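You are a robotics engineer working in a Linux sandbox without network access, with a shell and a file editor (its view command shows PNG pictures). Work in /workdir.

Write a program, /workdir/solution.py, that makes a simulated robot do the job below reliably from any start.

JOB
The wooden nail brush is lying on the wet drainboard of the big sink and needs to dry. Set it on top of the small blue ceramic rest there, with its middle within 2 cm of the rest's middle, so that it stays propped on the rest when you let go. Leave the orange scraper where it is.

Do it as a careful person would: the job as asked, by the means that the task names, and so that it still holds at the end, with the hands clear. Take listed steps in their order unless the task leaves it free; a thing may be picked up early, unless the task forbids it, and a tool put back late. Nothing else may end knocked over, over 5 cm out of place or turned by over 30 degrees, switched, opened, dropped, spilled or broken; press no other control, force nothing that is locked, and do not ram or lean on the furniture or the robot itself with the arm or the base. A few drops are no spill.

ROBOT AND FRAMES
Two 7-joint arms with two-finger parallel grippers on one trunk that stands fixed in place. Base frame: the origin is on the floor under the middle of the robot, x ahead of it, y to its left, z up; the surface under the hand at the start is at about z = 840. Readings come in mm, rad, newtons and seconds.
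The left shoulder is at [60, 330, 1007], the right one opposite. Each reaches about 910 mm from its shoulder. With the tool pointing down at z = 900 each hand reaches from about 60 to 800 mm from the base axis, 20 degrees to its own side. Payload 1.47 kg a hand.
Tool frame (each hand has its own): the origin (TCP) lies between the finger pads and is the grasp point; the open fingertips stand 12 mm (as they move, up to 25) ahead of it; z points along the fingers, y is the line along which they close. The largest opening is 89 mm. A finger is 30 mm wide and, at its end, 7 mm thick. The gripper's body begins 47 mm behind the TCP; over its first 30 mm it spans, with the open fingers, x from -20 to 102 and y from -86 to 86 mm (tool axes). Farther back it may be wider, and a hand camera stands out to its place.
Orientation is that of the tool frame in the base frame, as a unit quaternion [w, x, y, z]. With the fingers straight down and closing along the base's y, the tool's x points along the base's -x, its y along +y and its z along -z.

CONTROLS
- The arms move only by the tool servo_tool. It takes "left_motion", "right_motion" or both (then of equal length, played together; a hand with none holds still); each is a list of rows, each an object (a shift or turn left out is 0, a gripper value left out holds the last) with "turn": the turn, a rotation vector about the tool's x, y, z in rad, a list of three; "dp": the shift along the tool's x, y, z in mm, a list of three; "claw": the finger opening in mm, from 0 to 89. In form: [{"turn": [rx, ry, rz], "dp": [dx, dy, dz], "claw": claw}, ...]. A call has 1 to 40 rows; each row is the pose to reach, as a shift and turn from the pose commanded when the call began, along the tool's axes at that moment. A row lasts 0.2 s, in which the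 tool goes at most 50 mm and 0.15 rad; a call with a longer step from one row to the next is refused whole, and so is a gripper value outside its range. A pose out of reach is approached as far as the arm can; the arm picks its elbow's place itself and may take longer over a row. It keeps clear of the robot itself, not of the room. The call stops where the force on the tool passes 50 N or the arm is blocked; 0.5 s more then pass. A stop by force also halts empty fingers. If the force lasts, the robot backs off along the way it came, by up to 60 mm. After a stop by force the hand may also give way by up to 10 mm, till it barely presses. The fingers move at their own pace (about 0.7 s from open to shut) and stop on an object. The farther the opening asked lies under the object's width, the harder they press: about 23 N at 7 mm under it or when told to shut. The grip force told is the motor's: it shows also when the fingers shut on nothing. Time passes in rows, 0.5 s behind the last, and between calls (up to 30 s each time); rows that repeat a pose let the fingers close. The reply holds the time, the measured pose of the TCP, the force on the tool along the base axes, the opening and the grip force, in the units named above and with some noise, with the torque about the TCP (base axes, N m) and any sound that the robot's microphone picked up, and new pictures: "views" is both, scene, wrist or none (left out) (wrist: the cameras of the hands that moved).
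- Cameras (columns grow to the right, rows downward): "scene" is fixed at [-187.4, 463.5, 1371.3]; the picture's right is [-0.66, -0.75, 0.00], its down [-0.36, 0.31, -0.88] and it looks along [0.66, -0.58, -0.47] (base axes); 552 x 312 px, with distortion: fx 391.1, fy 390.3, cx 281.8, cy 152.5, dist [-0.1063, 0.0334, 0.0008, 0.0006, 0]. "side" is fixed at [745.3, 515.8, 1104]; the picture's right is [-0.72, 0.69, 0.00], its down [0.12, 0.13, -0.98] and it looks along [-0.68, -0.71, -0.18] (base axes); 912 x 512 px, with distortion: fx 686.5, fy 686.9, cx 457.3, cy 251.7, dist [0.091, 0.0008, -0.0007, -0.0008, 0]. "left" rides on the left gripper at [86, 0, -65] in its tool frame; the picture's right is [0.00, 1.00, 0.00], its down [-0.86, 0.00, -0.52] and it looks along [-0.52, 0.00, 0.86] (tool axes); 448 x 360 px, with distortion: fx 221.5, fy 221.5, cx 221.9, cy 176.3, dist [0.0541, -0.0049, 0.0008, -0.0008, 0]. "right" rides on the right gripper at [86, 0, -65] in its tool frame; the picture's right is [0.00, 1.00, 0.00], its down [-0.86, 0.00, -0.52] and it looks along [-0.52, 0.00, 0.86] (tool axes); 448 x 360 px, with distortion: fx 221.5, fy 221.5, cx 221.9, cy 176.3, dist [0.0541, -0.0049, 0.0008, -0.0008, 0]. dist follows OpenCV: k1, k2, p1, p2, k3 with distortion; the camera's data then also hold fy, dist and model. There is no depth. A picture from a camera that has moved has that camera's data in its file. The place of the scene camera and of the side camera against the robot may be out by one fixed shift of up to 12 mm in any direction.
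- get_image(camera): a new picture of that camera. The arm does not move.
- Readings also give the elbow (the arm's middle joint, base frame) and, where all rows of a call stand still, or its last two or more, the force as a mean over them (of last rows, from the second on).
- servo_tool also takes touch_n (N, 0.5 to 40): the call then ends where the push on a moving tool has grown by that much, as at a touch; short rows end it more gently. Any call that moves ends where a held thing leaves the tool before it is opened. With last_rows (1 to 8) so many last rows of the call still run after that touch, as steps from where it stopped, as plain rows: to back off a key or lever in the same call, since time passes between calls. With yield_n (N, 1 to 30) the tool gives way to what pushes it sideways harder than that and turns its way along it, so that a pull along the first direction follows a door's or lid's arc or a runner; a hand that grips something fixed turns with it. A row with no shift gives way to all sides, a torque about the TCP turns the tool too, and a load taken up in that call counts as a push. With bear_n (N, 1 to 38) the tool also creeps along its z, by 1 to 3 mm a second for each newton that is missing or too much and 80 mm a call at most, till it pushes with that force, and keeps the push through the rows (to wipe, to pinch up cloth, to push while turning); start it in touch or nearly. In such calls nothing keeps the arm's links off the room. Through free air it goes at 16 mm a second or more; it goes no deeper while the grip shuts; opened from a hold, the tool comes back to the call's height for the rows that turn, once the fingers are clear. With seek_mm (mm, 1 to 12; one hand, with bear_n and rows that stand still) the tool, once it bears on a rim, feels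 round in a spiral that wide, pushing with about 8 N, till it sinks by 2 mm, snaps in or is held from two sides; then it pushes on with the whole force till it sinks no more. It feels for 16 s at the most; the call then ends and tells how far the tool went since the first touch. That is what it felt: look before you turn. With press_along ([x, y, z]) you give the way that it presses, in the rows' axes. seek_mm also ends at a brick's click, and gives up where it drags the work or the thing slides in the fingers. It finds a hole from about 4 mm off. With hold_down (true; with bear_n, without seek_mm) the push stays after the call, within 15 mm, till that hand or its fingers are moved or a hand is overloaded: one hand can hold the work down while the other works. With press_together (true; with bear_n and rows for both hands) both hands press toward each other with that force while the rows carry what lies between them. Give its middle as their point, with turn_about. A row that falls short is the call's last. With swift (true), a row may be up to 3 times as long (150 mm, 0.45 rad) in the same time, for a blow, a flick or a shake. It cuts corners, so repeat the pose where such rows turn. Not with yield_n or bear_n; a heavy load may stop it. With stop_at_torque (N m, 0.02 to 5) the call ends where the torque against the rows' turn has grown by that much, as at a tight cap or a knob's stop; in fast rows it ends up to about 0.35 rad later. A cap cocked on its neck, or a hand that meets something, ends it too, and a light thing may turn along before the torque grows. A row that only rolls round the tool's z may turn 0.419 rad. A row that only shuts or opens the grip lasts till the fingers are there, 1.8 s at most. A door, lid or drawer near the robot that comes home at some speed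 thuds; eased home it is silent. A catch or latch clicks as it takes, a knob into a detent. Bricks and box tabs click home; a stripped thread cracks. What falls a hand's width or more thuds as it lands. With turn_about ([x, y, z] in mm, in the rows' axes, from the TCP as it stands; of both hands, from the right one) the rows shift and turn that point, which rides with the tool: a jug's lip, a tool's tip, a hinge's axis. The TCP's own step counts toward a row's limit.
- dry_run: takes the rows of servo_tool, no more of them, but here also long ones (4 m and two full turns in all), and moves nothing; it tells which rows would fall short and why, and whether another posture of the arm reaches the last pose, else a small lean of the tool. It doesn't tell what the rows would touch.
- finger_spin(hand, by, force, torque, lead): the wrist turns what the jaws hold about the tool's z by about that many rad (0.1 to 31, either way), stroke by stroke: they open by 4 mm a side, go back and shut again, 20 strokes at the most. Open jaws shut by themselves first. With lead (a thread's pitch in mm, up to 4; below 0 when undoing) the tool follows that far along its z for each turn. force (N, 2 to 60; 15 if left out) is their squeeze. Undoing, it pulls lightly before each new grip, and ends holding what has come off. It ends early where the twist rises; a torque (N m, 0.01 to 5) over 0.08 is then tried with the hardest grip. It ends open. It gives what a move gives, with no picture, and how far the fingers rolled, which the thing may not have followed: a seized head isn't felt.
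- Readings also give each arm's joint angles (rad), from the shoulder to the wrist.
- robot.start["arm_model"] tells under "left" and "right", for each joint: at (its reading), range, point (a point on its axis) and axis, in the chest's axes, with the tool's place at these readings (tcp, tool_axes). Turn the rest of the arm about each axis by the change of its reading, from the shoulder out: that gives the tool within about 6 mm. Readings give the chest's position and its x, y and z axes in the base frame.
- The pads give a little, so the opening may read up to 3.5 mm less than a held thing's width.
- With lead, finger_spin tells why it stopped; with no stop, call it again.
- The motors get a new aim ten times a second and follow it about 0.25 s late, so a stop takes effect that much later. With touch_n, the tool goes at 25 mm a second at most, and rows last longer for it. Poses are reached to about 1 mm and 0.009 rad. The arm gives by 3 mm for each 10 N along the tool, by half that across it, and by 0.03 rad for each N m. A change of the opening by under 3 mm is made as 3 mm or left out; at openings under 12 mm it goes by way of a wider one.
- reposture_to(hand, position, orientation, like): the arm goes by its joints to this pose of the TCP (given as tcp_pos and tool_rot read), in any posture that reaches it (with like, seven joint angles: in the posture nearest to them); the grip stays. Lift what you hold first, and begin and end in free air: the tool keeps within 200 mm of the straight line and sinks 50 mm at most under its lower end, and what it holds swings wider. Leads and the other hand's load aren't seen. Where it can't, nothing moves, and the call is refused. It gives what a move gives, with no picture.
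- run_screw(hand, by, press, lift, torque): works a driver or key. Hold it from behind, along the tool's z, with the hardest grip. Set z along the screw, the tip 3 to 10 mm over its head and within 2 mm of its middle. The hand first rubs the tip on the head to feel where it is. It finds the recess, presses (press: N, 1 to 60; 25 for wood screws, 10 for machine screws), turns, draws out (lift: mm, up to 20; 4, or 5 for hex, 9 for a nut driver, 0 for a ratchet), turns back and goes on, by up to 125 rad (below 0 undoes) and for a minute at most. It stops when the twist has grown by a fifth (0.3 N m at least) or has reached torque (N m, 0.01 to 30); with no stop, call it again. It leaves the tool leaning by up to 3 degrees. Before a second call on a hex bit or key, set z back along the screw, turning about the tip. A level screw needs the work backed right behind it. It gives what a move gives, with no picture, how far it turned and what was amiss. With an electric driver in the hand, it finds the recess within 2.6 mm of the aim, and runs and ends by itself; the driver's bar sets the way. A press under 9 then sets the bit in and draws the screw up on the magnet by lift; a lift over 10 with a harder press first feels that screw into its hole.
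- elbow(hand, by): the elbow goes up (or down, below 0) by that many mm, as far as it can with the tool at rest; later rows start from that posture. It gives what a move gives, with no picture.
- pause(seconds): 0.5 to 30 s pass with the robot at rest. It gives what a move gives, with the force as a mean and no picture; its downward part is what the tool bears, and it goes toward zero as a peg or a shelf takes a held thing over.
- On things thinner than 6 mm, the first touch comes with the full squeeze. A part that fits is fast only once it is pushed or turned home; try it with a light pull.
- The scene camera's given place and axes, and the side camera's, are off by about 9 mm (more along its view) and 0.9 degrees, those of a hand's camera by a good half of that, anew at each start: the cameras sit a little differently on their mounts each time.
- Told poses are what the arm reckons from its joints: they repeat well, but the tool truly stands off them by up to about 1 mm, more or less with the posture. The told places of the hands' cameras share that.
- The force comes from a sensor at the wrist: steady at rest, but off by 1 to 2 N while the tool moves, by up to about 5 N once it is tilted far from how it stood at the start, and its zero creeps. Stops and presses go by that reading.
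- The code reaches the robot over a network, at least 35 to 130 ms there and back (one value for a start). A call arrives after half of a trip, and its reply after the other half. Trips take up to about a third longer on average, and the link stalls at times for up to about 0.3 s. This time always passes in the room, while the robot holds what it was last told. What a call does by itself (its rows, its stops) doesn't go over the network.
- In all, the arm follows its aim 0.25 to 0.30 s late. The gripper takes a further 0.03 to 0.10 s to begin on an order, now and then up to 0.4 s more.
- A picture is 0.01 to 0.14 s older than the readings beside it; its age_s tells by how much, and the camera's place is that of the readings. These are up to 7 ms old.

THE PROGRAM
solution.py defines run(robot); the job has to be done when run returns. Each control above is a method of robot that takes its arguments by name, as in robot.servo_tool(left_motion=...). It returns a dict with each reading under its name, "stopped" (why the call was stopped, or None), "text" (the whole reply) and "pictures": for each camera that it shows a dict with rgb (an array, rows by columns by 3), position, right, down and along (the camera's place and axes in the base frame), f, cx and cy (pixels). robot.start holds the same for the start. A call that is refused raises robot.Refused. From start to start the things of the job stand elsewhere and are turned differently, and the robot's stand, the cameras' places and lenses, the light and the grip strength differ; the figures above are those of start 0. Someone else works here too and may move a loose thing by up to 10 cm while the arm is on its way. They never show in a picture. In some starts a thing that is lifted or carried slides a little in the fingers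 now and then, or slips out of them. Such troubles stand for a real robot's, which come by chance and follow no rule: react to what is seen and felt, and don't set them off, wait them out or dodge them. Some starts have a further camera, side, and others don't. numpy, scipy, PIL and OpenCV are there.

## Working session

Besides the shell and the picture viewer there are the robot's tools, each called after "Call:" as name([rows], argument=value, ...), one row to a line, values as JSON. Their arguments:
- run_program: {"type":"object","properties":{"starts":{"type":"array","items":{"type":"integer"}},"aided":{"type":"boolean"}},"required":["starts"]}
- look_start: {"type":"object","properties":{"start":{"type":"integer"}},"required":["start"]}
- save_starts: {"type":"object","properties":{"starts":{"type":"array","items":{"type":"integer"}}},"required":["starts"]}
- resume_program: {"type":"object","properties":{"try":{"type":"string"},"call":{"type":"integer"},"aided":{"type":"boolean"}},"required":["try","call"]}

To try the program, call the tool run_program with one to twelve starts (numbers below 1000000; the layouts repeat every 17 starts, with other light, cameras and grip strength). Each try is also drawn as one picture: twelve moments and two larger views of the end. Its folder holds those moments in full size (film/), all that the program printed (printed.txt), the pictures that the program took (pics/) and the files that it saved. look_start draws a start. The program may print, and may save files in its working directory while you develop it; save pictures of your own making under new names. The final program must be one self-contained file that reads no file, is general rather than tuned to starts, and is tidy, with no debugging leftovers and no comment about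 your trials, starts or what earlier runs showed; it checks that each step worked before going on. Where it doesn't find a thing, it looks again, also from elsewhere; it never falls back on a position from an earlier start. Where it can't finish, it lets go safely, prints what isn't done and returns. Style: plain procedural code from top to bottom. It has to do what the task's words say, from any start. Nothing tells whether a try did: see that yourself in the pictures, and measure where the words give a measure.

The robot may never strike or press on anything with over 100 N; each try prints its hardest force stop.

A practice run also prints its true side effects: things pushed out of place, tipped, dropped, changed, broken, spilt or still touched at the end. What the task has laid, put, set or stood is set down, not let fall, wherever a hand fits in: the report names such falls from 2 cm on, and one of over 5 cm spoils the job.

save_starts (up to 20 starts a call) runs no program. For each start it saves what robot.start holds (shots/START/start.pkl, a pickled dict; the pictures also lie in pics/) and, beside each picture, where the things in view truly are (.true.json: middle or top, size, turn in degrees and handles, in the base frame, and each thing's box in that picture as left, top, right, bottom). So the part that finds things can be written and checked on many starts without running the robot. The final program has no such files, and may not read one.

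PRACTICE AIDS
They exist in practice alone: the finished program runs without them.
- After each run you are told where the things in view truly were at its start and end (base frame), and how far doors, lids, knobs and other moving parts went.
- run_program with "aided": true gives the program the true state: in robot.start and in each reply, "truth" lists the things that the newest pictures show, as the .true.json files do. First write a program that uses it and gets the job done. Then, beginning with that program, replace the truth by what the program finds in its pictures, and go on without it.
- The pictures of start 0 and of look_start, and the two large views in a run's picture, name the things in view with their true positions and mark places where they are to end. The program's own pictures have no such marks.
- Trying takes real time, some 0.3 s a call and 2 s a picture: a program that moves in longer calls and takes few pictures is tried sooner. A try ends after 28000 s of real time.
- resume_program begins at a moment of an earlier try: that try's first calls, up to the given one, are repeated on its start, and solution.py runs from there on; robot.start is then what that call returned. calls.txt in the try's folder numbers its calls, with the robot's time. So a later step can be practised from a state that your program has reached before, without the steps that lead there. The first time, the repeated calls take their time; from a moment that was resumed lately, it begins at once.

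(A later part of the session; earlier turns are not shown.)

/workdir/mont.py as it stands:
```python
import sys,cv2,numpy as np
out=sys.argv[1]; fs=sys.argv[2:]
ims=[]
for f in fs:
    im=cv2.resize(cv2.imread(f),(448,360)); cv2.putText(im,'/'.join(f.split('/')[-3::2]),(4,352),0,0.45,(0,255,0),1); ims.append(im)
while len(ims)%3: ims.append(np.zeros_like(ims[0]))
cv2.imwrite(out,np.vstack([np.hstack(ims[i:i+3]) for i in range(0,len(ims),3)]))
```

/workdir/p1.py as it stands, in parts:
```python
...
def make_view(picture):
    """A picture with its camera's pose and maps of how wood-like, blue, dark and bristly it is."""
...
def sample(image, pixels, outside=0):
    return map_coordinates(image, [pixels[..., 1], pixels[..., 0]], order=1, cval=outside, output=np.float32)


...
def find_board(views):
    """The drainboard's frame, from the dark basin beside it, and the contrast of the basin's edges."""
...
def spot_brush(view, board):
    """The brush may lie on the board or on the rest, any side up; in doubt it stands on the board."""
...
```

Call:
run_program(starts=[2000,2001,2002,2003,2004,2005,2006,2007,2008,2009,2010,2011])

```text
start 2000: the program ran to its end; ended at 62 s after 33 calls; force stops 0; side effects: none; picture: runs/027_start2000/film.png
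truly, at the start (base frame, mm): nail brush middle [345.0, 124.0, 857.0], turned 180.0 degrees; chopstick rest middle [541.0, -38.0, 847.0], turned -165.0 degrees; dough scraper middle [570.0, 52.0, 841.0], turned 180.0 degrees
truly, at the end (base frame, mm): nail brush middle [541.0, -38.0, 872.0], turned -166.0 degrees; chopstick rest middle [541.0, -38.0, 847.0], turned -165.0 degrees; dough scraper middle [570.0, 52.0, 841.0], turned 180.0 degrees
The brush lies on the rest.

start 2001: the program ran to its end; ended at 72 s after 39 calls; force stops 0; side effects: none; picture: runs/027_start2001/film.png
truly, at the start (base frame, mm): nail brush middle [337.0, -1.0, 857.0], turned 180.0 degrees; chopstick rest middle [386.0, -187.0, 847.0], turned 6.0 degrees; dough scraper middle [481.0, -30.0, 841.0], turned 180.0 degrees
truly, at the end (base frame, mm): nail brush middle [390.0, -183.0, 872.0], turned -174.0 degrees; chopstick rest middle [386.0, -187.0, 847.0], turned 6.0 degrees; dough scraper middle [481.0, -30.0, 841.0], turned 180.0 degrees
Things are not where they were, or the way to the brush is blocked; planning anew.
The brush lies on the rest.

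start 2002: the program ran to its end; ended at 65 s after 33 calls; force stops 0; side effects: none; picture: runs/027_start2002/film.png
truly, at the start (base frame, mm): nail brush middle [411.0, 13.0, 857.0], turned 180.0 degrees; chopstick rest middle [602.0, -75.0, 847.0], turned -6.0 degrees; dough scraper middle [682.0, 20.0, 841.0], turned 180.0 degrees
truly, at the end (base frame, mm): nail brush middle [603.0, -76.0, 872.0], turned 174.0 degrees; chopstick rest middle [602.0, -75.0, 847.0], turned -6.0 degrees; dough scraper middle [682.0, 20.0, 841.0], turned 180.0 degrees
The brush lies on the rest.

start 2003: the program ran to its end; ended at 66 s after 33 calls; force stops 0; side effects: none; picture: runs/027_start2003/film.png
truly, at the start (base frame, mm): nail brush middle [537.0, 110.0, 857.0], turned 135.0 degrees; chopstick rest middle [501.0, -132.0, 847.0], turned 75.0 degrees
truly, at the end (base frame, mm): nail brush middle [504.0, -123.0, 872.0], turned 135.0 degrees; chopstick rest middle [501.0, -132.0, 847.0], turned 75.0 degrees; dough scraper middle [797.0, -9.0, 841.0], turned 135.0 degrees; hand sink hot tap middle [632.0, -703.0, 952.0], turned to 0.0 degrees (shut 0.0, open 80.0)
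truly, parts that move: hand sink hot tap turns from 0 (shut) to 80 (open) degrees: 0 at the start, 0 to 0 on the way, 0 at the end
The brush lies on the rest.

start 2004: the program ran to its end; ended at 84 s after 46 calls; force stops 0; side effects: none; picture: runs/027_start2004/film.png
truly, at the start (base frame, mm): nail brush middle [350.0, -95.0, 857.0], turned 180.0 degrees; chopstick rest middle [819.0, -94.0, 847.0], turned -115.0 degrees; dough scraper middle [728.0, 20.0, 841.0], turned 180.0 degrees
truly, at the end (base frame, mm): nail brush middle [818.0, -94.0, 872.0], turned -165.0 degrees; chopstick rest middle [819.0, -95.0, 847.0], turned -115.0 degrees; dough scraper middle [728.0, 20.0, 841.0], turned 180.0 degrees; hand sink hot tap middle [944.0, -450.0, 952.0], turned to 0.0 degrees (shut 0.0, open 80.0)
truly, parts that move: hand sink hot tap turns from 0 (shut) to 80 (open) degrees: 0 at the start, 0 to 0 on the way, 0 at the end
Things are not where they were, or the way to the brush is blocked; planning anew.
The brush lies on the rest.

start 2005: the program ran to its end; ended at 67 s after 32 calls; force stops 0; side effects: none; picture: runs/027_start2005/film.png
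truly, at the start (base frame, mm): nail brush middle [428.0, 181.0, 857.0], turned -180.0 degrees; chopstick rest middle [377.0, 64.0, 847.0], turned -104.0 degrees; dough scraper middle [570.0, -74.0, 841.0], turned 180.0 degrees
truly, at the end (base frame, mm): nail brush middle [376.0, 63.0, 872.0], turned 76.0 degrees; chopstick rest middle [378.0, 64.0, 847.0], turned -104.0 degrees; dough scraper middle [570.0, -74.0, 841.0], turned 180.0 degrees
truly, parts that move: sanitize bay drain poppet slides from 0 (shut) to 22 (open) mm: -0 at the start, -0 to -0 on the way, -0 at the end
The brush lies on the rest.

start 2006: the program ran to its end; ended at 125 s after 73 calls; force stops 0; side effects: none; picture: runs/027_start2006/film.png
truly, at the start (base frame, mm): nail brush middle [333.0, -35.0, 857.0], turned 180.0 degrees; chopstick rest middle [359.0, 134.0, 847.0], turned -17.0 degrees; dough scraper middle [549.0, 20.0, 841.0], turned 180.0 degrees
truly, at the end (base frame, mm): nail brush middle [358.0, 133.0, 872.0], turned 173.0 degrees; chopstick rest middle [359.0, 134.0, 847.0], turned -17.0 degrees; dough scraper middle [549.0, 20.0, 841.0], turned 180.0 degrees
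The brush has slipped out of the fingers; looking for it.
The brush has slipped out of the fingers; looking for it.
The brush lies on the rest.

start 2007: the program ran to its end; ended at 54 s after 32 calls; force stops 0; side effects: none; picture: runs/027_start2007/film.png
truly, at the start (base frame, mm): nail brush middle [563.0, 84.0, 857.0], turned 180.0 degrees; chopstick rest middle [426.0, 144.0, 847.0], turned -40.0 degrees; dough scraper middle [526.0, 20.0, 841.0], turned 180.0 degrees
truly, at the end (base frame, mm): nail brush middle [426.0, 144.0, 872.0], turned -159.0 degrees; chopstick rest middle [426.0, 144.0, 847.0], turned -40.0 degrees; dough scraper middle [526.0, 20.0, 841.0], turned 180.0 degrees
The brush lies on the rest.

start 2008: the program ran to its end; ended at 66 s after 39 calls; force stops 0; side effects: none; picture: runs/027_start2008/film.png
truly, at the start (base frame, mm): nail brush middle [374.0, 77.0, 857.0], turned -180.0 degrees; chopstick rest middle [549.0, 113.0, 847.0], turned 86.0 degrees; dough scraper middle [620.0, 125.0, 841.0], turned 180.0 degrees
truly, at the end (base frame, mm): nail brush middle [548.0, 113.0, 872.0], turned 87.0 degrees; chopstick rest middle [549.0, 113.0, 847.0], turned 86.0 degrees; dough scraper middle [620.0, 125.0, 841.0], turned 180.0 degrees
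Things are not where they were, or the way to the brush is blocked; planning anew.
The brush lies on the rest.

start 2009: the program ran to its end; ended at 56 s after 32 calls; force stops 0; side effects: none; picture: runs/027_start2009/film.png
truly, at the start (base frame, mm): nail brush middle [509.0, 35.0, 857.0], turned 180.0 degrees; chopstick rest middle [294.0, -130.0, 847.0], turned -79.0 degrees; dough scraper middle [570.0, 144.0, 841.0], turned 180.0 degrees
truly, at the end (base frame, mm): nail brush middle [292.0, -124.0, 872.0], turned -179.0 degrees; chopstick rest middle [294.0, -130.0, 847.0], turned -79.0 degrees; dough scraper middle [570.0, 144.0, 841.0], turned 180.0 degrees
The brush lies on the rest.

start 2010: the program ran to its end; ended at 86 s after 44 calls; force stops 0; side effects: none; picture: runs/027_start2010/film.png
truly, at the start (base frame, mm): nail brush middle [540.0, 7.0, 857.0], turned 180.0 degrees; chopstick rest middle [647.0, 116.0, 847.0], turned -162.0 degrees; dough scraper middle [660.0, 20.0, 841.0], turned 180.0 degrees
truly, at the end (base frame, mm): nail brush middle [648.0, 116.0, 872.0], turned -163.0 degrees; chopstick rest middle [647.0, 116.0, 847.0], turned -162.0 degrees; dough scraper middle [660.0, 20.0, 841.0], turned 180.0 degrees
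Things are not where they were, or the way to the brush is blocked; planning anew.
The brush lies on the rest.

start 2011: the program ran to its end; ended at 63 s after 35 calls; force stops 0; side effects: none; picture: runs/027_start2011/film.png
truly, at the start (base frame, mm): nail brush middle [284.0, 230.0, 857.0], turned -180.0 degrees; chopstick rest middle [309.0, 167.0, 847.0], turned 4.0 degrees; dough scraper middle [570.0, 212.0, 841.0], turned 180.0 degrees
truly, at the end (base frame, mm): nail brush middle [311.0, 168.0, 872.0], turned -177.0 degrees; chopstick rest middle [309.0, 167.0, 847.0], turned 4.0 degrees; dough scraper middle [570.0, 212.0, 841.0], turned 180.0 degrees
The brush lies on the rest.
```

Call:
run_program(starts=[2012,2013,2014,2015,2016,31337,48211,77777,123456,250001,654321,999983])

```text
start 2012: the program ran to its end; ended at 68 s after 33 calls; force stops 0; side effects: none; picture: runs/028_start2012/film.png
truly, at the start (base frame, mm): nail brush middle [656.0, 186.0, 857.0], turned 180.0 degrees; chopstick rest middle [455.0, 136.0, 847.0], turned -175.0 degrees; dough scraper middle [661.0, 70.0, 841.0], turned 180.0 degrees
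truly, at the end (base frame, mm): nail brush middle [456.0, 136.0, 872.0], turned -175.0 degrees; chopstick rest middle [455.0, 136.0, 847.0], turned -175.0 degrees; dough scraper middle [661.0, 70.0, 841.0], turned 180.0 degrees
The brush lies on the rest.

start 2013: the program ran to its end; ended at 75 s after 40 calls; force stops 0; side effects: none; picture: runs/028_start2013/film.png
truly, at the start (base frame, mm): nail brush middle [524.0, 145.0, 857.0], turned 180.0 degrees; chopstick rest middle [525.0, -126.0, 847.0], turned -1.0 degrees; dough scraper middle [581.0, -30.0, 841.0], turned 180.0 degrees
truly, at the end (base frame, mm): nail brush middle [526.0, -126.0, 872.0], turned 179.0 degrees; chopstick rest middle [525.0, -126.0, 847.0], turned -1.0 degrees; dough scraper middle [581.0, -30.0, 841.0], turned 180.0 degrees
truly, parts that move: sanitize bay drain poppet slides from 0 (shut) to 22 (open) mm: -0 at the start, -0 to -0 on the way, -0 at the end
Things are not where they were, or the way to the brush is blocked; planning anew.
The brush lies on the rest.

start 2014: the program ran to its end; ended at 86 s after 41 calls; force stops 0; side effects: none; picture: runs/028_start2014/film.png
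truly, at the start (base frame, mm): nail brush middle [614.0, 31.0, 857.0], turned -180.0 degrees; chopstick rest middle [359.0, 74.0, 847.0], turned -111.0 degrees
truly, at the end (base frame, mm): nail brush middle [359.0, 75.0, 872.0], turned -110.0 degrees; chopstick rest middle [359.0, 74.0, 847.0], turned -111.0 degrees; dough scraper middle [733.0, 70.0, 841.0], turned 180.0 degrees
Things are not where they were, or the way to the brush is blocked; planning anew.
The brush lies on the rest.

start 2015: the program ran to its end; ended at 84 s after 41 calls; force stops 0; side effects: none; picture: runs/028_start2015/film.png
truly, at the start (base frame, mm): nail brush middle [659.0, -110.0, 857.0], turned 180.0 degrees; chopstick rest middle [428.0, -145.0, 847.0], turned -36.0 degrees; dough scraper middle [683.0, -30.0, 841.0], turned 180.0 degrees
truly, at the end (base frame, mm): nail brush middle [428.0, -146.0, 872.0], turned 144.0 degrees; chopstick rest middle [428.0, -145.0, 847.0], turned -36.0 degrees; dough scraper middle [683.0, -30.0, 841.0], turned 180.0 degrees
Things are not where they were, or the way to the brush is blocked; planning anew.
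The brush lies on the rest.

start 2016: the program ran to its end; ended at 61 s after 32 calls; force stops 0; side effects: none; picture: runs/028_start2016/film.png
truly, at the start (base frame, mm): nail brush middle [421.0, 97.0, 857.0], turned -180.0 degrees; chopstick rest middle [310.0, 63.0, 847.0], turned 17.0 degrees; dough scraper middle [464.0, -30.0, 841.0], turned 180.0 degrees
truly, at the end (base frame, mm): nail brush middle [310.0, 63.0, 872.0], turned -163.0 degrees; chopstick rest middle [310.0, 63.0, 847.0], turned 17.0 degrees; dough scraper middle [464.0, -30.0, 841.0], turned 180.0 degrees
The brush lies on the rest.

start 31337: the program ran to its end; ended at 72 s after 34 calls; force stops 0; side effects: none; picture: runs/028_start31337/film.png
truly, at the start (base frame, mm): nail brush middle [656.0, 186.0, 857.0], turned 180.0 degrees; chopstick rest middle [455.0, 136.0, 847.0], turned -175.0 degrees; dough scraper middle [661.0, 70.0, 841.0], turned 180.0 degrees
truly, at the end (base frame, mm): nail brush middle [456.0, 136.0, 872.0], turned -176.0 degrees; chopstick rest middle [455.0, 136.0, 847.0], turned -175.0 degrees; dough scraper middle [661.0, 70.0, 841.0], turned 180.0 degrees
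The brush lies on the rest.

start 48211: the program ran to its end; ended at 59 s after 32 calls; force stops 0; side effects: none; picture: runs/028_start48211/film.png
truly, at the start (base frame, mm): nail brush middle [428.0, 181.0, 857.0], turned 180.0 degrees; chopstick rest middle [377.0, 64.0, 847.0], turned -104.0 degrees; dough scraper middle [570.0, -74.0, 841.0], turned 180.0 degrees
truly, at the end (base frame, mm): nail brush middle [377.0, 64.0, 872.0], turned -104.0 degrees; chopstick rest middle [377.0, 64.0, 847.0], turned -104.0 degrees; dough scraper middle [570.0, -74.0, 841.0], turned 180.0 degrees
truly, parts that move: sanitize bay drain poppet slides from 0 (shut) to 22 (open) mm: -0 at the start, -0 to -0 on the way, -0 at the end
The brush lies on the rest.

start 77777: the program ran to its end; ended at 68 s after 39 calls; force stops 0; side effects: none; picture: runs/028_start77777/film.png
truly, at the start (base frame, mm): nail brush middle [374.0, 77.0, 857.0], turned 180.0 degrees; chopstick rest middle [549.0, 113.0, 847.0], turned 86.0 degrees; dough scraper middle [620.0, 125.0, 841.0], turned 180.0 degrees
truly, at the end (base frame, mm): nail brush middle [549.0, 113.0, 872.0], turned 86.0 degrees; chopstick rest middle [549.0, 113.0, 847.0], turned 86.0 degrees; dough scraper middle [620.0, 125.0, 841.0], turned 180.0 degrees
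Things are not where they were, or the way to the brush is blocked; planning anew.
The brush lies on the rest.

start 123456: the program ran to its end; ended at 55 s after 32 calls; force stops 0; side effects: none; picture: runs/028_start123456/film.png
truly, at the start (base frame, mm): nail brush middle [374.0, 77.0, 857.0], turned -180.0 degrees; chopstick rest middle [549.0, 113.0, 847.0], turned 86.0 degrees; dough scraper middle [620.0, 125.0, 841.0], turned 180.0 degrees
truly, at the end (base frame, mm): nail brush middle [549.0, 114.0, 872.0], turned 86.0 degrees; chopstick rest middle [549.0, 113.0, 847.0], turned 86.0 degrees; dough scraper middle [620.0, 125.0, 841.0], turned 180.0 degrees
The brush lies on the rest.

start 250001: the program ran to its end; ended at 75 s after 39 calls; force stops 0; side effects: none; picture: runs/028_start250001/film.png
truly, at the start (base frame, mm): nail brush middle [428.0, 181.0, 857.0], turned 180.0 degrees; chopstick rest middle [377.0, 64.0, 847.0], turned -104.0 degrees; dough scraper middle [570.0, -74.0, 841.0], turned 180.0 degrees
truly, at the end (base frame, mm): nail brush middle [376.0, 63.0, 872.0], turned 77.0 degrees; chopstick rest middle [377.0, 64.0, 847.0], turned -104.0 degrees; dough scraper middle [570.0, -74.0, 841.0], turned 180.0 degrees
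truly, parts that move: sanitize bay drain poppet slides from 0 (shut) to 22 (open) mm: -0 at the start, -0 to -0 on the way, -0 at the end
Things are not where they were, or the way to the brush is blocked; planning anew.
The brush lies on the rest.

start 654321: the program ran to its end; ended at 61 s after 32 calls; force stops 0; side effects: none; picture: runs/028_start654321/film.png
truly, at the start (base frame, mm): nail brush middle [614.0, 31.0, 857.0], turned -180.0 degrees; chopstick rest middle [359.0, 74.0, 847.0], turned -111.0 degrees; dough scraper middle [733.0, 70.0, 841.0], turned 180.0 degrees
truly, at the end (base frame, mm): nail brush middle [358.0, 74.0, 872.0], turned -111.0 degrees; chopstick rest middle [359.0, 74.0, 847.0], turned -111.0 degrees; dough scraper middle [733.0, 70.0, 841.0], turned 180.0 degrees
The brush lies on the rest.

start 999983: the program ran to its end; ended at 74 s after 33 calls; force stops 0; side effects: none; picture: runs/028_start999983/film.png
truly, at the start (base frame, mm): nail brush middle [659.0, -110.0, 857.0], turned 180.0 degrees; chopstick rest middle [428.0, -145.0, 847.0], turned -36.0 degrees; dough scraper middle [683.0, -30.0, 841.0], turned 180.0 degrees
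truly, at the end (base frame, mm): nail brush middle [429.0, -145.0, 872.0], turned 144.0 degrees; chopstick rest middle [428.0, -145.0, 847.0], turned -36.0 degrees; dough scraper middle [683.0, -30.0, 841.0], turned 180.0 degrees
The brush lies on the rest.
```

View /workdir/runs/027_start2006/film.png

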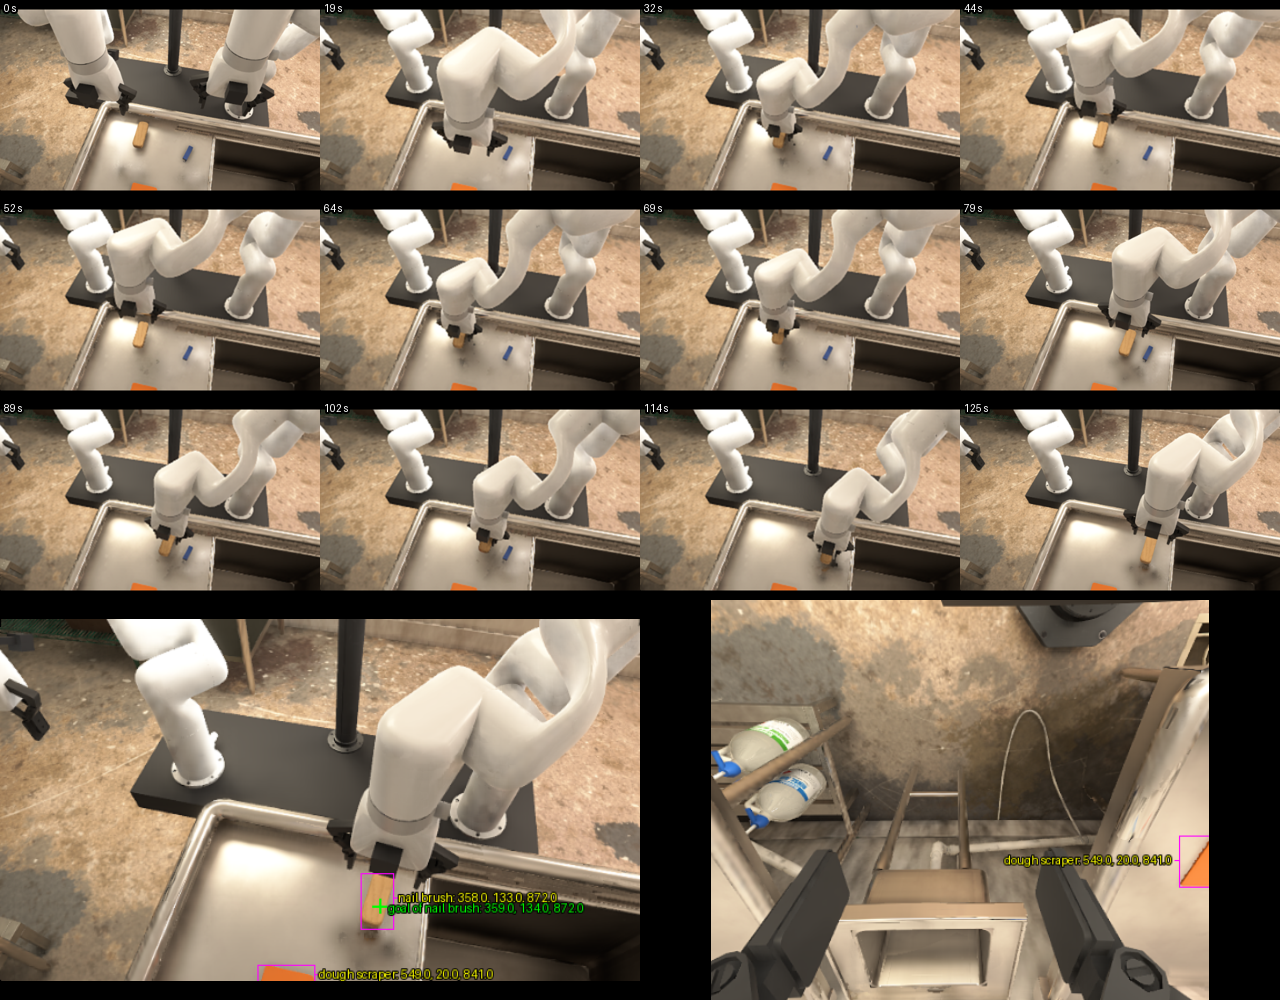

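```bash
cd /workdir; ls runs/028_start2014/pics | head -40; cat runs/028_start2014/pics/$(ls runs/028_start2014/pics | grep json | sed -n 6p); cat runs/028_start2014/calls.txt | head -24
```

```text
000_left.json
000_left.png
000_right.json
000_right.png
000_scene.json
000_scene.png
000_side.json
000_side.png
005_left.json
005_left.png
009_left.json
009_left.png
012_left.json
012_left.png
020_left.json
020_left.png
023_left.json
023_left.png
027_left.json
027_left.png
029_left.json
029_left.png
034_left.json
034_left.png
039_left.json
039_left.png
044_left.json
044_left.png
047_left.json
047_left.png
051_left.json
051_left.png
{"position": [528.6, 29.4, 1054.4], "right": [-0.0049, 1.0, 0.0033], "down": [0.8562, 0.0026, 0.5167], "along": [0.5167, 0.0053, -0.8562], "f": 221.5, "cx": 221.9, "cy": 176.3, "fy": 221.5, "dist": [0.0541, -0.0049, 0.0008, -0.0008, 0], "model": "radial", "age_s": 0.049}1 17.4 s servo_tool
2 17.6 s dry_run
3 19.6 s servo_tool
4 20.4 s servo_tool
5 23.8 s dry_run
6 26.0 s servo_tool
7 26.8 s servo_tool
8 29.5 s servo_tool
9 30.3 s servo_tool
10 32.6 s servo_tool
11 34.0 s servo_tool
12 35.6 s dry_run
13 41.4 s servo_tool
14 43.8 s servo_tool
15 44.6 s servo_tool
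16 47.3 s servo_tool
17 48.1 s servo_tool
18 50.5 s servo_tool
19 53.7 s servo_tool
20 54.5 s servo_tool
21 56.2 s servo_tool
22 57.0 s servo_tool
23 58.8 s dry_run
24 60.3 s servo_tool
```

```bash
cd /workdir && cat > t15.py <<'EOF'
import sys,json,glob
exec(open('p1.py').read())
np.set_printoptions(suppress=True)
def load(f):
    p=json.load(open(f)); p['rgb']=cv2.imread(f[:-4]+'png')[...,::-1]; return make_view(p)
for r in sys.argv[1:]:
    fs=sorted(f for f in glob.glob(f'runs/{r}/pics/*.json') if 'true' not in f and ('left' in f or 'right' in f))
    V=[load(f) for f in fs[:7]]; B,_=find_board(V[:2]); o=[]
    for v in V[2:]:
        p,q=spot_brush(v,B); o.append(f"cam z{v['pose'][2,3]:.0f}:"+('-' if p is None else f"({p[0,3]:.0f},{p[1,3]:.0f})"))
    print(r,' '.join(o))
EOF
python t15.py 027_start2001 027_start2004 027_start2008 027_start2010 028_start2013 028_start2014 028_start2015 028_start77777 028_start250001; python mont.py v/m.png runs/027_start2004/pics/0{05,09,1}*_*t.png 2>/dev/null; ls runs/027_start2004/pics | grep png | tr '\n' ' '
```

```text
027_start2001 cam z1106:(335,-2) cam z1076:(337,-1) cam z1006:(275,-56) cam z1078:(276,-55) cam z1008:(275,-56)
027_start2004 cam z1103:(352,-93) cam z1099:(351,-94) cam z1023:- cam z1166:- cam z1092:(445,-102)
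027_start2008 cam z1103:(367,74) cam z1056:(369,74) cam z981:(384,-12) cam z1053:(384,-14) cam z982:(384,-13)
027_start2010 cam z1107:(540,-4) cam z1050:(539,13) cam z982:- cam z1057:(492,-51) cam z1164:-
028_start2013 cam z1106:(523,151) cam z1061:(515,139) cam z982:(421,117) cam z1054:(423,119) cam z980:(425,118)
028_start2014 cam z1106:(625,31) cam z1054:(621,33) cam z982:(545,40) cam z1057:(537,37) cam z985:(537,37)
028_start2015 cam z1104:(656,-111) cam z1059:(659,-110) cam z982:(583,-172) cam z1055:(585,-175) cam z982:(585,-176)
028_start77777 cam z1103:(377,76) cam z1052:(378,76) cam z982:(343,143) cam z1056:(343,144) cam z981:(343,144)
028_start250001 cam z1106:(431,182) cam z1061:(429,179) cam z984:(496,159) cam z1058:(513,159) cam z985:(514,158)
000_left.png 000_right.png 000_scene.png 000_side.png 005_right.png 009_right.png 012_right.png 016_left.png 017_right.png 018_scene.png 019_side.png 024_right.png 027_right.png 031_right.png 033_right.png 038_right.png 044_right.png 049_right.png 051_right.png 055_right.png 
```

```bash
python3 -c "
import random
random.seed(5)
for b in range(4):
    L=[3,5,12,14,15,16]+random.sample([0,1,2,4,6,7,8,9,10,11,13],2)+random.sample([3,5,12,14,15,16],4)
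    print([17*random.randrange(200,58000)+l for l in L])
"
```

```text
[867904, 280862, 726439, 61180, 178158, 129539, 417616, 525986, 970954, 278115, 427604, 609200]
[314775, 206249, 969845, 856508, 437289, 181219, 852262, 891508, 83543, 158001, 691848, 691319]
[865269, 243462, 188185, 975372, 188885, 325719, 352844, 224980, 604151, 979492, 758589, 700533]
[27424, 405795, 465659, 188306, 165731, 297329, 75960, 373118, 339149, 914078, 675339, 656436]
```

Call:
run_program(starts=[867904,280862,726439,61180,178158,129539,417616,525986,970954,278115,427604,609200])

```text
start 867904: the program ran to its end; ended at 92 s after 55 calls; force stops 0; side effects: none; picture: runs/029_start867904/film.png
truly, at the start (base frame, mm): nail brush middle [509.0, 35.0, 857.0], turned 180.0 degrees; chopstick rest middle [294.0, -130.0, 847.0], turned -79.0 degrees; dough scraper middle [570.0, 144.0, 841.0], turned 180.0 degrees
truly, at the end (base frame, mm): nail brush middle [293.0, -127.0, 872.0], turned -179.0 degrees; chopstick rest middle [294.0, -130.0, 847.0], turned -79.0 degrees; dough scraper middle [570.0, 144.0, 841.0], turned 180.0 degrees
The brush has slipped out of the fingers; looking for it.
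The brush lies on the rest.

start 280862: the program ran to its end; ended at 70 s after 35 calls; force stops 0; side effects: none; picture: runs/029_start280862/film.png
truly, at the start (base frame, mm): nail brush middle [284.0, 230.0, 857.0], turned 180.0 degrees; chopstick rest middle [309.0, 167.0, 847.0], turned 4.0 degrees; dough scraper middle [570.0, 212.0, 841.0], turned 180.0 degrees
truly, at the end (base frame, mm): nail brush middle [312.0, 168.0, 872.0], turned -177.0 degrees; chopstick rest middle [309.0, 167.0, 847.0], turned 4.0 degrees; dough scraper middle [570.0, 212.0, 841.0], turned 180.0 degrees
The brush lies on the rest.

start 726439: the program ran to its end; ended at 57 s after 32 calls; force stops 0; side effects: none; picture: runs/029_start726439/film.png
truly, at the start (base frame, mm): nail brush middle [337.0, -1.0, 857.0], turned 180.0 degrees; chopstick rest middle [386.0, -187.0, 847.0], turned 6.0 degrees; dough scraper middle [481.0, -30.0, 841.0], turned 180.0 degrees
truly, at the end (base frame, mm): nail brush middle [385.0, -184.0, 872.0], turned -175.0 degrees; chopstick rest middle [386.0, -187.0, 847.0], turned 5.0 degrees; dough scraper middle [481.0, -30.0, 841.0], turned 180.0 degrees
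The brush lies on the rest.

start 61180: the program ran to its end; ended at 66 s after 32 calls; force stops 0; side effects: none; picture: runs/029_start61180/film.png
truly, at the start (base frame, mm): nail brush middle [537.0, 110.0, 857.0], turned 135.0 degrees; chopstick rest middle [501.0, -132.0, 847.0], turned 75.0 degrees
truly, at the end (base frame, mm): nail brush middle [507.0, -122.0, 872.0], turned 136.0 degrees; chopstick rest middle [501.0, -132.0, 847.0], turned 75.0 degrees; dough scraper middle [797.0, -9.0, 841.0], turned 135.0 degrees; hand soap pump middle [529.0, -790.0, 1254.0], slid to -0.0 (shut 0.0, open 16.0); hand sink hot tap middle [632.0, -703.0, 952.0], turned to 0.0 degrees (shut 0.0, open 80.0)
truly, parts that move: hand soap pump slides from 0 (shut) to 16 (open) mm: -0 at the start, -0 to -0 on the way, -0 at the end; hand sink hot tap turns from 0 (shut) to 80 (open) degrees: 0 at the start, 0 to 0 on the way, 0 at the end
The brush lies on the rest.

start 178158: the program ran to its end; ended at 77 s after 40 calls; force stops 0; side effects: none; picture: runs/029_start178158/film.png
truly, at the start (base frame, mm): nail brush middle [350.0, -95.0, 857.0], turned 180.0 degrees; chopstick rest middle [819.0, -94.0, 847.0], turned -115.0 degrees; dough scraper middle [728.0, 20.0, 841.0], turned 180.0 degrees
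truly, at the end (base frame, mm): nail brush middle [817.0, -97.0, 872.0], turned 44.0 degrees; chopstick rest middle [819.0, -94.0, 847.0], turned -115.0 degrees; dough scraper middle [728.0, 20.0, 841.0], turned 180.0 degrees; hand sink hot tap middle [944.0, -450.0, 952.0], turned to 0.0 degrees (shut 0.0, open 80.0)
truly, parts that move: hand sink hot tap turns from 0 (shut) to 80 (open) degrees: 0 at the start, 0 to 0 on the way, 0 at the end
Things are not where they were, or the way to the brush is blocked; planning anew.
The brush lies on the rest.

start 129539: the program ran to its end; ended at 77 s after 40 calls; force stops 0; side effects: none; picture: runs/029_start129539/film.png
truly, at the start (base frame, mm): nail brush middle [428.0, 181.0, 857.0], turned 180.0 degrees; chopstick rest middle [377.0, 64.0, 847.0], turned -104.0 degrees; dough scraper middle [570.0, -74.0, 841.0], turned 180.0 degrees
truly, at the end (base frame, mm): nail brush middle [377.0, 64.0, 872.0], turned 77.0 degrees; chopstick rest middle [377.0, 64.0, 847.0], turned -104.0 degrees; dough scraper middle [570.0, -74.0, 841.0], turned 180.0 degrees
Things are not where they were, or the way to the brush is blocked; planning anew.
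The brush lies on the rest.

start 417616: the program ran to its end; ended at 56 s after 32 calls; force stops 0; side effects: none; picture: runs/029_start417616/film.png
truly, at the start (base frame, mm): nail brush middle [345.0, 124.0, 857.0], turned -180.0 degrees; chopstick rest middle [541.0, -38.0, 847.0], turned -165.0 degrees; dough scraper middle [570.0, 52.0, 841.0], turned 180.0 degrees
truly, at the end (base frame, mm): nail brush middle [540.0, -37.0, 872.0], turned -164.0 degrees; chopstick rest middle [541.0, -38.0, 847.0], turned -165.0 degrees; dough scraper middle [570.0, 52.0, 841.0], turned 180.0 degrees
The brush lies on the rest.

start 525986: the program ran to its end; ended at 68 s after 33 calls; force stops 0; side effects: none; picture: runs/029_start525986/film.png
truly, at the start (base frame, mm): nail brush middle [656.0, 186.0, 857.0], turned -180.0 degrees; chopstick rest middle [455.0, 136.0, 847.0], turned -175.0 degrees; dough scraper middle [661.0, 70.0, 841.0], turned 180.0 degrees
truly, at the end (base frame, mm): nail brush middle [455.0, 136.0, 872.0], turned -176.0 degrees; chopstick rest middle [455.0, 136.0, 847.0], turned -175.0 degrees; dough scraper middle [661.0, 70.0, 841.0], turned 180.0 degrees
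The brush lies on the rest.

start 970954: the program ran to its end; ended at 61 s after 32 calls; force stops 0; side effects: none; picture: runs/029_start970954/film.png
truly, at the start (base frame, mm): nail brush middle [428.0, 181.0, 857.0], turned 180.0 degrees; chopstick rest middle [377.0, 64.0, 847.0], turned -104.0 degrees; dough scraper middle [570.0, -74.0, 841.0], turned 180.0 degrees
truly, at the end (base frame, mm): nail brush middle [377.0, 63.0, 872.0], turned -104.0 degrees; chopstick rest middle [377.0, 64.0, 847.0], turned -104.0 degrees; dough scraper middle [570.0, -74.0, 841.0], turned 180.0 degrees
truly, parts that move: sanitize bay drain poppet slides from 0 (shut) to 22 (open) mm: -0 at the start, -0 to -0 on the way, -0 at the end
The brush lies on the rest.

start 278115: the program ran to its end; ended at 57 s after 32 calls; force stops 0; side effects: none; picture: runs/029_start278115/film.png
truly, at the start (base frame, mm): nail brush middle [337.0, -1.0, 857.0], turned 180.0 degrees; chopstick rest middle [386.0, -187.0, 847.0], turned 6.0 degrees; dough scraper middle [481.0, -30.0, 841.0], turned 180.0 degrees
truly, at the end (base frame, mm): nail brush middle [390.0, -184.0, 872.0], turned -174.0 degrees; chopstick rest middle [386.0, -187.0, 847.0], turned 6.0 degrees; dough scraper middle [481.0, -30.0, 841.0], turned 180.0 degrees
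The brush lies on the rest.

start 427604: the program ran to its end; ended at 56 s after 32 calls; force stops 0; side effects: none; picture: runs/029_start427604/film.png
truly, at the start (base frame, mm): nail brush middle [509.0, 35.0, 857.0], turned 180.0 degrees; chopstick rest middle [294.0, -130.0, 847.0], turned -79.0 degrees; dough scraper middle [570.0, 144.0, 841.0], turned 180.0 degrees
truly, at the end (base frame, mm): nail brush middle [294.0, -127.0, 872.0], turned -179.0 degrees; chopstick rest middle [294.0, -130.0, 847.0], turned -79.0 degrees; dough scraper middle [570.0, 144.0, 841.0], turned 180.0 degrees
The brush lies on the rest.

start 609200: the program ran to its end; ended at 62 s after 32 calls; force stops 0; side effects: none; picture: runs/029_start609200/film.png
truly, at the start (base frame, mm): nail brush middle [284.0, 230.0, 857.0], turned -180.0 degrees; chopstick rest middle [309.0, 167.0, 847.0], turned 4.0 degrees; dough scraper middle [570.0, 212.0, 841.0], turned 180.0 degrees
truly, at the end (base frame, mm): nail brush middle [309.0, 167.0, 872.0], turned -177.0 degrees; chopstick rest middle [309.0, 167.0, 847.0], turned 4.0 degrees; dough scraper middle [570.0, 212.0, 841.0], turned 180.0 degrees
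The brush lies on the rest.
```

Call:
run_program(starts=[314775,206249,969845,856508,437289,181219,852262,891508,83543,158001,691848,691319])

```text
start 314775: the program ran to its end; ended at 57 s after 32 calls; force stops 0; side effects: none; picture: runs/030_start314775/film.png
truly, at the start (base frame, mm): nail brush middle [509.0, 35.0, 857.0], turned 180.0 degrees; chopstick rest middle [294.0, -130.0, 847.0], turned -79.0 degrees; dough scraper middle [570.0, 144.0, 841.0], turned 180.0 degrees
truly, at the end (base frame, mm): nail brush middle [293.0, -125.0, 872.0], turned -179.0 degrees; chopstick rest middle [294.0, -130.0, 847.0], turned -79.0 degrees; dough scraper middle [570.0, 144.0, 841.0], turned 180.0 degrees
The brush lies on the rest.

start 206249: the program ran to its end; ended at 62 s after 32 calls; force stops 0; side effects: none; picture: runs/030_start206249/film.png
truly, at the start (base frame, mm): nail brush middle [284.0, 230.0, 857.0], turned 180.0 degrees; chopstick rest middle [309.0, 167.0, 847.0], turned 4.0 degrees; dough scraper middle [570.0, 212.0, 841.0], turned 180.0 degrees
truly, at the end (base frame, mm): nail brush middle [309.0, 167.0, 872.0], turned -177.0 degrees; chopstick rest middle [309.0, 167.0, 847.0], turned 3.0 degrees; dough scraper middle [570.0, 212.0, 841.0], turned 180.0 degrees
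The brush lies on the rest.

start 969845: the program ran to its end; ended at 58 s after 32 calls; force stops 0; side effects: none; picture: runs/030_start969845/film.png
truly, at the start (base frame, mm): nail brush middle [337.0, -1.0, 857.0], turned 180.0 degrees; chopstick rest middle [386.0, -187.0, 847.0], turned 6.0 degrees; dough scraper middle [481.0, -30.0, 841.0], turned 180.0 degrees
truly, at the end (base frame, mm): nail brush middle [389.0, -186.0, 872.0], turned -175.0 degrees; chopstick rest middle [386.0, -187.0, 847.0], turned 6.0 degrees; dough scraper middle [481.0, -30.0, 841.0], turned 180.0 degrees
The brush lies on the rest.

start 856508: the program ran to its end; ended at 67 s after 32 calls; force stops 0; side effects: none; picture: runs/030_start856508/film.png
truly, at the start (base frame, mm): nail brush middle [537.0, 110.0, 857.0], turned 135.0 degrees; chopstick rest middle [501.0, -132.0, 847.0], turned 75.0 degrees
truly, at the end (base frame, mm): nail brush middle [507.0, -122.0, 872.0], turned 136.0 degrees; chopstick rest middle [501.0, -132.0, 847.0], turned 75.0 degrees; dough scraper middle [797.0, -9.0, 841.0], turned 135.0 degrees; hand soap pump middle [529.0, -790.0, 1254.0], slid to -0.0 (shut 0.0, open 16.0); hand sink hot tap middle [632.0, -703.0, 952.0], turned to 0.0 degrees (shut 0.0, open 80.0)
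truly, parts that move: hand soap pump slides from 0 (shut) to 16 (open) mm: -0 at the start, -0 to -0 on the way, -0 at the end; hand sink hot tap turns from 0 (shut) to 80 (open) degrees: 0 at the start, 0 to 0 on the way, 0 at the end
The brush lies on the rest.

start 437289: the program ran to its end; ended at 79 s after 40 calls; force stops 0; side effects: none; picture: runs/030_start437289/film.png
truly, at the start (base frame, mm): nail brush middle [350.0, -95.0, 857.0], turned 180.0 degrees; chopstick rest middle [819.0, -94.0, 847.0], turned -115.0 degrees; dough scraper middle [728.0, 20.0, 841.0], turned 180.0 degrees
truly, at the end (base frame, mm): nail brush middle [815.0, -99.0, 872.0], turned -175.0 degrees; chopstick rest middle [819.0, -94.0, 847.0], turned -115.0 degrees; dough scraper middle [728.0, 20.0, 841.0], turned 180.0 degrees; hand sink hot tap middle [944.0, -450.0, 952.0], turned to 0.0 degrees (shut 0.0, open 80.0)
truly, parts that move: hand sink hot tap turns from 0 (shut) to 80 (open) degrees: 0 at the start, 0 to 0 on the way, 0 at the end
Things are not where they were, or the way to the brush is blocked; planning anew.
The brush lies on the rest.

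start 181219: the program ran to its end; ended at 23 s after 56 calls; force stops 0; side effects: none; picture: runs/030_start181219/film.png
truly, at the start (base frame, mm): nail brush middle [428.0, 181.0, 857.0], turned -180.0 degrees; chopstick rest middle [377.0, 64.0, 847.0], turned -104.0 degrees; dough scraper middle [570.0, -74.0, 841.0], turned 180.0 degrees
truly, at the end (base frame, mm): nail brush middle [428.0, 181.0, 857.0], turned -180.0 degrees; chopstick rest middle [377.0, 64.0, 847.0], turned -104.0 degrees; dough scraper middle [570.0, -74.0, 841.0], turned 180.0 degrees
Not done: the brush was not found.

start 852262: the program ran to its end; ended at 122 s after 73 calls; force stops 0; side effects: none; picture: runs/030_start852262/film.png
truly, at the start (base frame, mm): nail brush middle [563.0, 84.0, 857.0], turned 180.0 degrees; chopstick rest middle [426.0, 144.0, 847.0], turned -40.0 degrees; dough scraper middle [526.0, 20.0, 841.0], turned 180.0 degrees
truly, at the end (base frame, mm): nail brush middle [424.0, 144.0, 872.0], turned -158.0 degrees; chopstick rest middle [424.0, 145.0, 847.0], turned -40.0 degrees; dough scraper middle [526.0, 20.0, 841.0], turned 180.0 degrees
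The brush has slipped out of the fingers; looking for it.
The brush has slipped out of the fingers; looking for it.
The brush lies on the rest.

start 891508: the program ran to its end; ended at 61 s after 33 calls; force stops 0; side effects: none; picture: runs/030_start891508/film.png
truly, at the start (base frame, mm): nail brush middle [345.0, 124.0, 857.0], turned 180.0 degrees; chopstick rest middle [541.0, -38.0, 847.0], turned -165.0 degrees; dough scraper middle [570.0, 52.0, 841.0], turned 180.0 degrees
truly, at the end (base frame, mm): nail brush middle [540.0, -38.0, 872.0], turned -165.0 degrees; chopstick rest middle [541.0, -38.0, 847.0], turned -165.0 degrees; dough scraper middle [570.0, 52.0, 841.0], turned 180.0 degrees
The brush lies on the rest.

start 83543: the program ran to its end; ended at 67 s after 35 calls; force stops 0; side effects: none; picture: runs/030_start83543/film.png
truly, at the start (base frame, mm): nail brush middle [284.0, 230.0, 857.0], turned 180.0 degrees; chopstick rest middle [309.0, 167.0, 847.0], turned 4.0 degrees; dough scraper middle [570.0, 212.0, 841.0], turned 180.0 degrees
truly, at the end (base frame, mm): nail brush middle [309.0, 167.0, 872.0], turned -176.0 degrees; chopstick rest middle [309.0, 167.0, 847.0], turned 4.0 degrees; dough scraper middle [570.0, 212.0, 841.0], turned 180.0 degrees
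The brush lies on the rest.

start 158001: the program ran to its end; ended at 57 s after 32 calls; force stops 0; side effects: none; picture: runs/030_start158001/film.png
truly, at the start (base frame, mm): nail brush middle [509.0, 35.0, 857.0], turned 180.0 degrees; chopstick rest middle [294.0, -130.0, 847.0], turned -79.0 degrees; dough scraper middle [570.0, 144.0, 841.0], turned 180.0 degrees
truly, at the end (base frame, mm): nail brush middle [292.0, -125.0, 872.0], turned -179.0 degrees; chopstick rest middle [294.0, -130.0, 847.0], turned -79.0 degrees; dough scraper middle [570.0, 144.0, 841.0], turned 180.0 degrees
The brush lies on the rest.

start 691848: the program ran to its end; ended at 61 s after 32 calls; force stops 0; side effects: none; picture: runs/030_start691848/film.png
truly, at the start (base frame, mm): nail brush middle [428.0, 181.0, 857.0], turned 180.0 degrees; chopstick rest middle [377.0, 64.0, 847.0], turned -104.0 degrees; dough scraper middle [570.0, -74.0, 841.0], turned 180.0 degrees
truly, at the end (base frame, mm): nail brush middle [377.0, 64.0, 872.0], turned -104.0 degrees; chopstick rest middle [377.0, 63.0, 847.0], turned -104.0 degrees; dough scraper middle [570.0, -74.0, 841.0], turned 180.0 degrees
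truly, parts that move: sanitize bay drain poppet slides from 0 (shut) to 22 (open) mm: -0 at the start, -0 to -0 on the way, -0 at the end
The brush lies on the rest.

start 691319: the program ran to its end; ended at 67 s after 32 calls; force stops 0; side effects: none; picture: runs/030_start691319/film.png
truly, at the start (base frame, mm): nail brush middle [537.0, 110.0, 857.0], turned 135.0 degrees; chopstick rest middle [501.0, -132.0, 847.0], turned 75.0 degrees
truly, at the end (base frame, mm): nail brush middle [505.0, -123.0, 872.0], turned 135.0 degrees; chopstick rest middle [501.0, -132.0, 847.0], turned 75.0 degrees; dough scraper middle [797.0, -9.0, 841.0], turned 135.0 degrees
The brush lies on the rest.
```

View /workdir/runs/030_start181219/film.png

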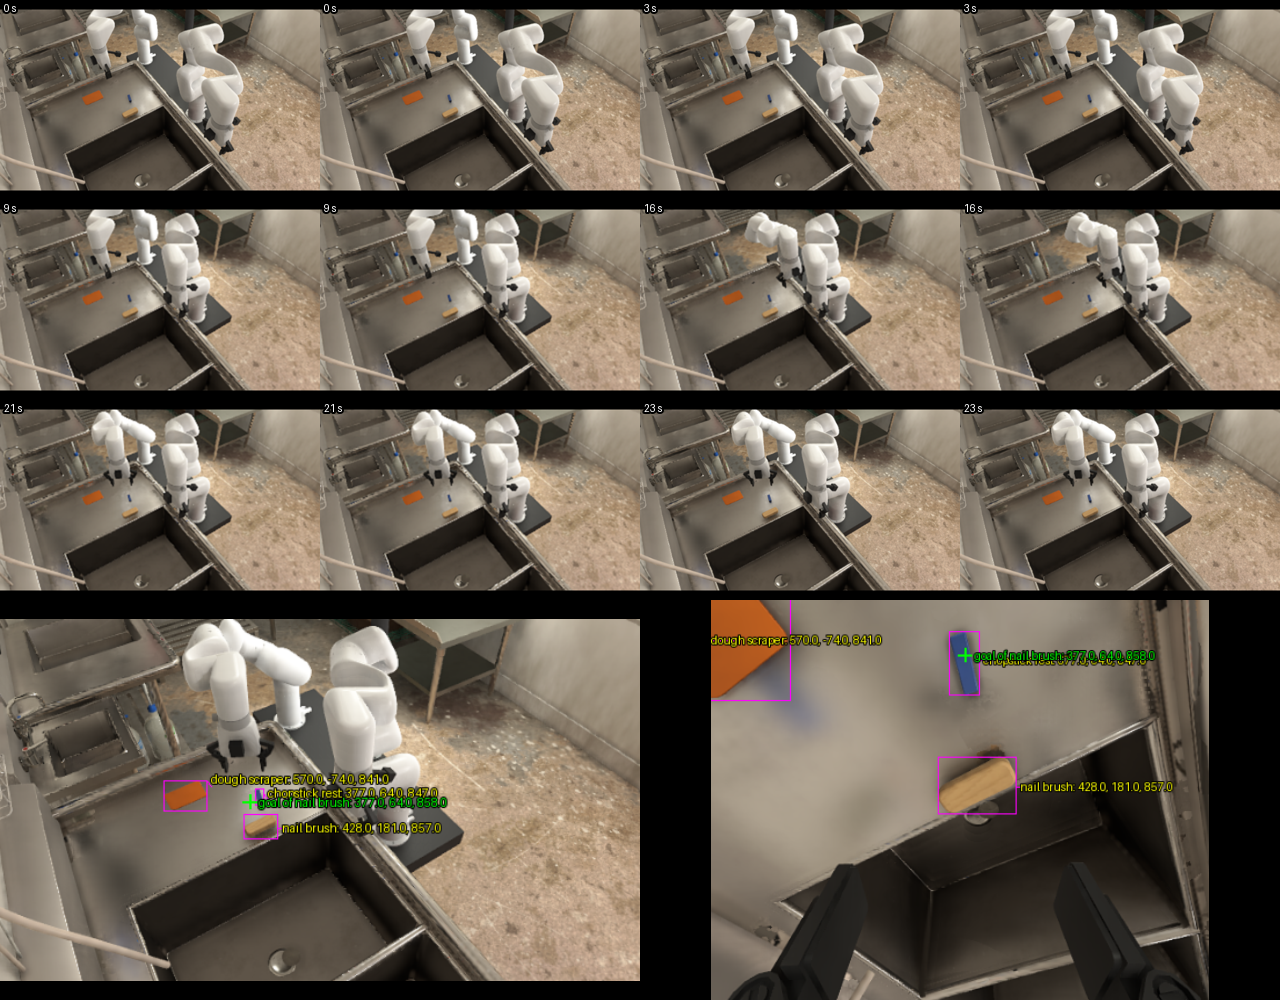

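```bash
cd /workdir && awk '{print $2,$4}' runs/030_start181219/calls.txt | tr '\n' ';'; ls runs/030_start181219/pics | grep png | tr '\n' ' '; python mont.py v/m.png runs/030_start181219/pics/000_{left,right}.png $(ls runs/030_start181219/pics/*right.png | tail -1); cat dev.py | head -30
```

```text
2.1 servo_tool;3.2 servo_tool;3.5 get_image;3.6 get_image;5.9 servo_tool;6.0 dry_run;6.1 dry_run;6.2 dry_run;6.3 dry_run;6.4 dry_run;6.5 dry_run;6.6 dry_run;6.7 dry_run;7.6 servo_tool;7.8 dry_run;7.9 dry_run;8.0 dry_run;8.1 dry_run;8.2 dry_run;8.3 dry_run;8.4 dry_run;8.5 dry_run;9.4 servo_tool;9.6 dry_run;9.7 dry_run;9.8 dry_run;9.9 dry_run;10.0 dry_run;10.1 dry_run;10.2 dry_run;10.3 dry_run;11.2 servo_tool;11.5 dry_run;15.7 servo_tool;16.6 servo_tool;16.9 dry_run;17.0 dry_run;17.1 dry_run;17.2 dry_run;17.3 dry_run;17.4 dry_run;17.5 dry_run;17.6 dry_run;18.4 servo_tool;18.8 dry_run;20.6 servo_tool;21.5 servo_tool;21.8 dry_run;21.9 dry_run;22.0 dry_run;22.1 dry_run;22.2 dry_run;22.3 dry_run;22.4 dry_run;22.5 dry_run;23.4 servo_tool;000_left.png 000_right.png 000_scene.png 000_side.png 001_left.png 002_right.png 003_scene.png 004_side.png 014_right.png 024_right.png 033_right.png 037_right.png 046_right.png 049_right.png 059_right.png import pickle, json, glob, numpy as np, cv2
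def load(i): return pickle.load(open(f'/workdir/shots/{i}/start.pkl','rb'))
def truth(i):
    T={}
    for f in glob.glob(f'/workdir/shots/{i}/pics/*.true.json'):
        for t in json.load(open(f))['things']: T[t['name']]=t
    return T
def proj(p,P):
    Q=(np.asarray(P,float)-p['position'])@np.array([p['right'],p['down'],p['along']]).T
    x,y=Q[...,0]/Q[...,2],Q[...,1]/Q[...,2]; k1,k2,p1,p2,k3=p.get('dist',[0]*5); r=x*x+y*y
    g=1+k1*r+k2*r*r+k3*r**3
    u=np.stack([p['f']*(x*g+2*p1*x*y+p2*(r+2*x*x))+p['cx'],p.get('fy',p['f'])*(y*g+p1*(r+2*y*y)+2*p2*x*y)+p['cy']],-1)
    u[(Q[...,2]<10)|(r>2.5)]=-1e4
    return u
def ortho(p,z=840,x0=150,x1=950,y0=-350,y1=350,s=2):
    X,Y=np.meshgrid(np.arange(x1,x0,-s),np.arange(y1,y0,-s),indexing='ij')
    u=proj(p,np.stack([X,Y,X*0+z],-1)).astype(np.float32)
    return cv2.remap(p['rgb'],u[...,0],u[...,1],cv2.INTER_LINEAR)
```

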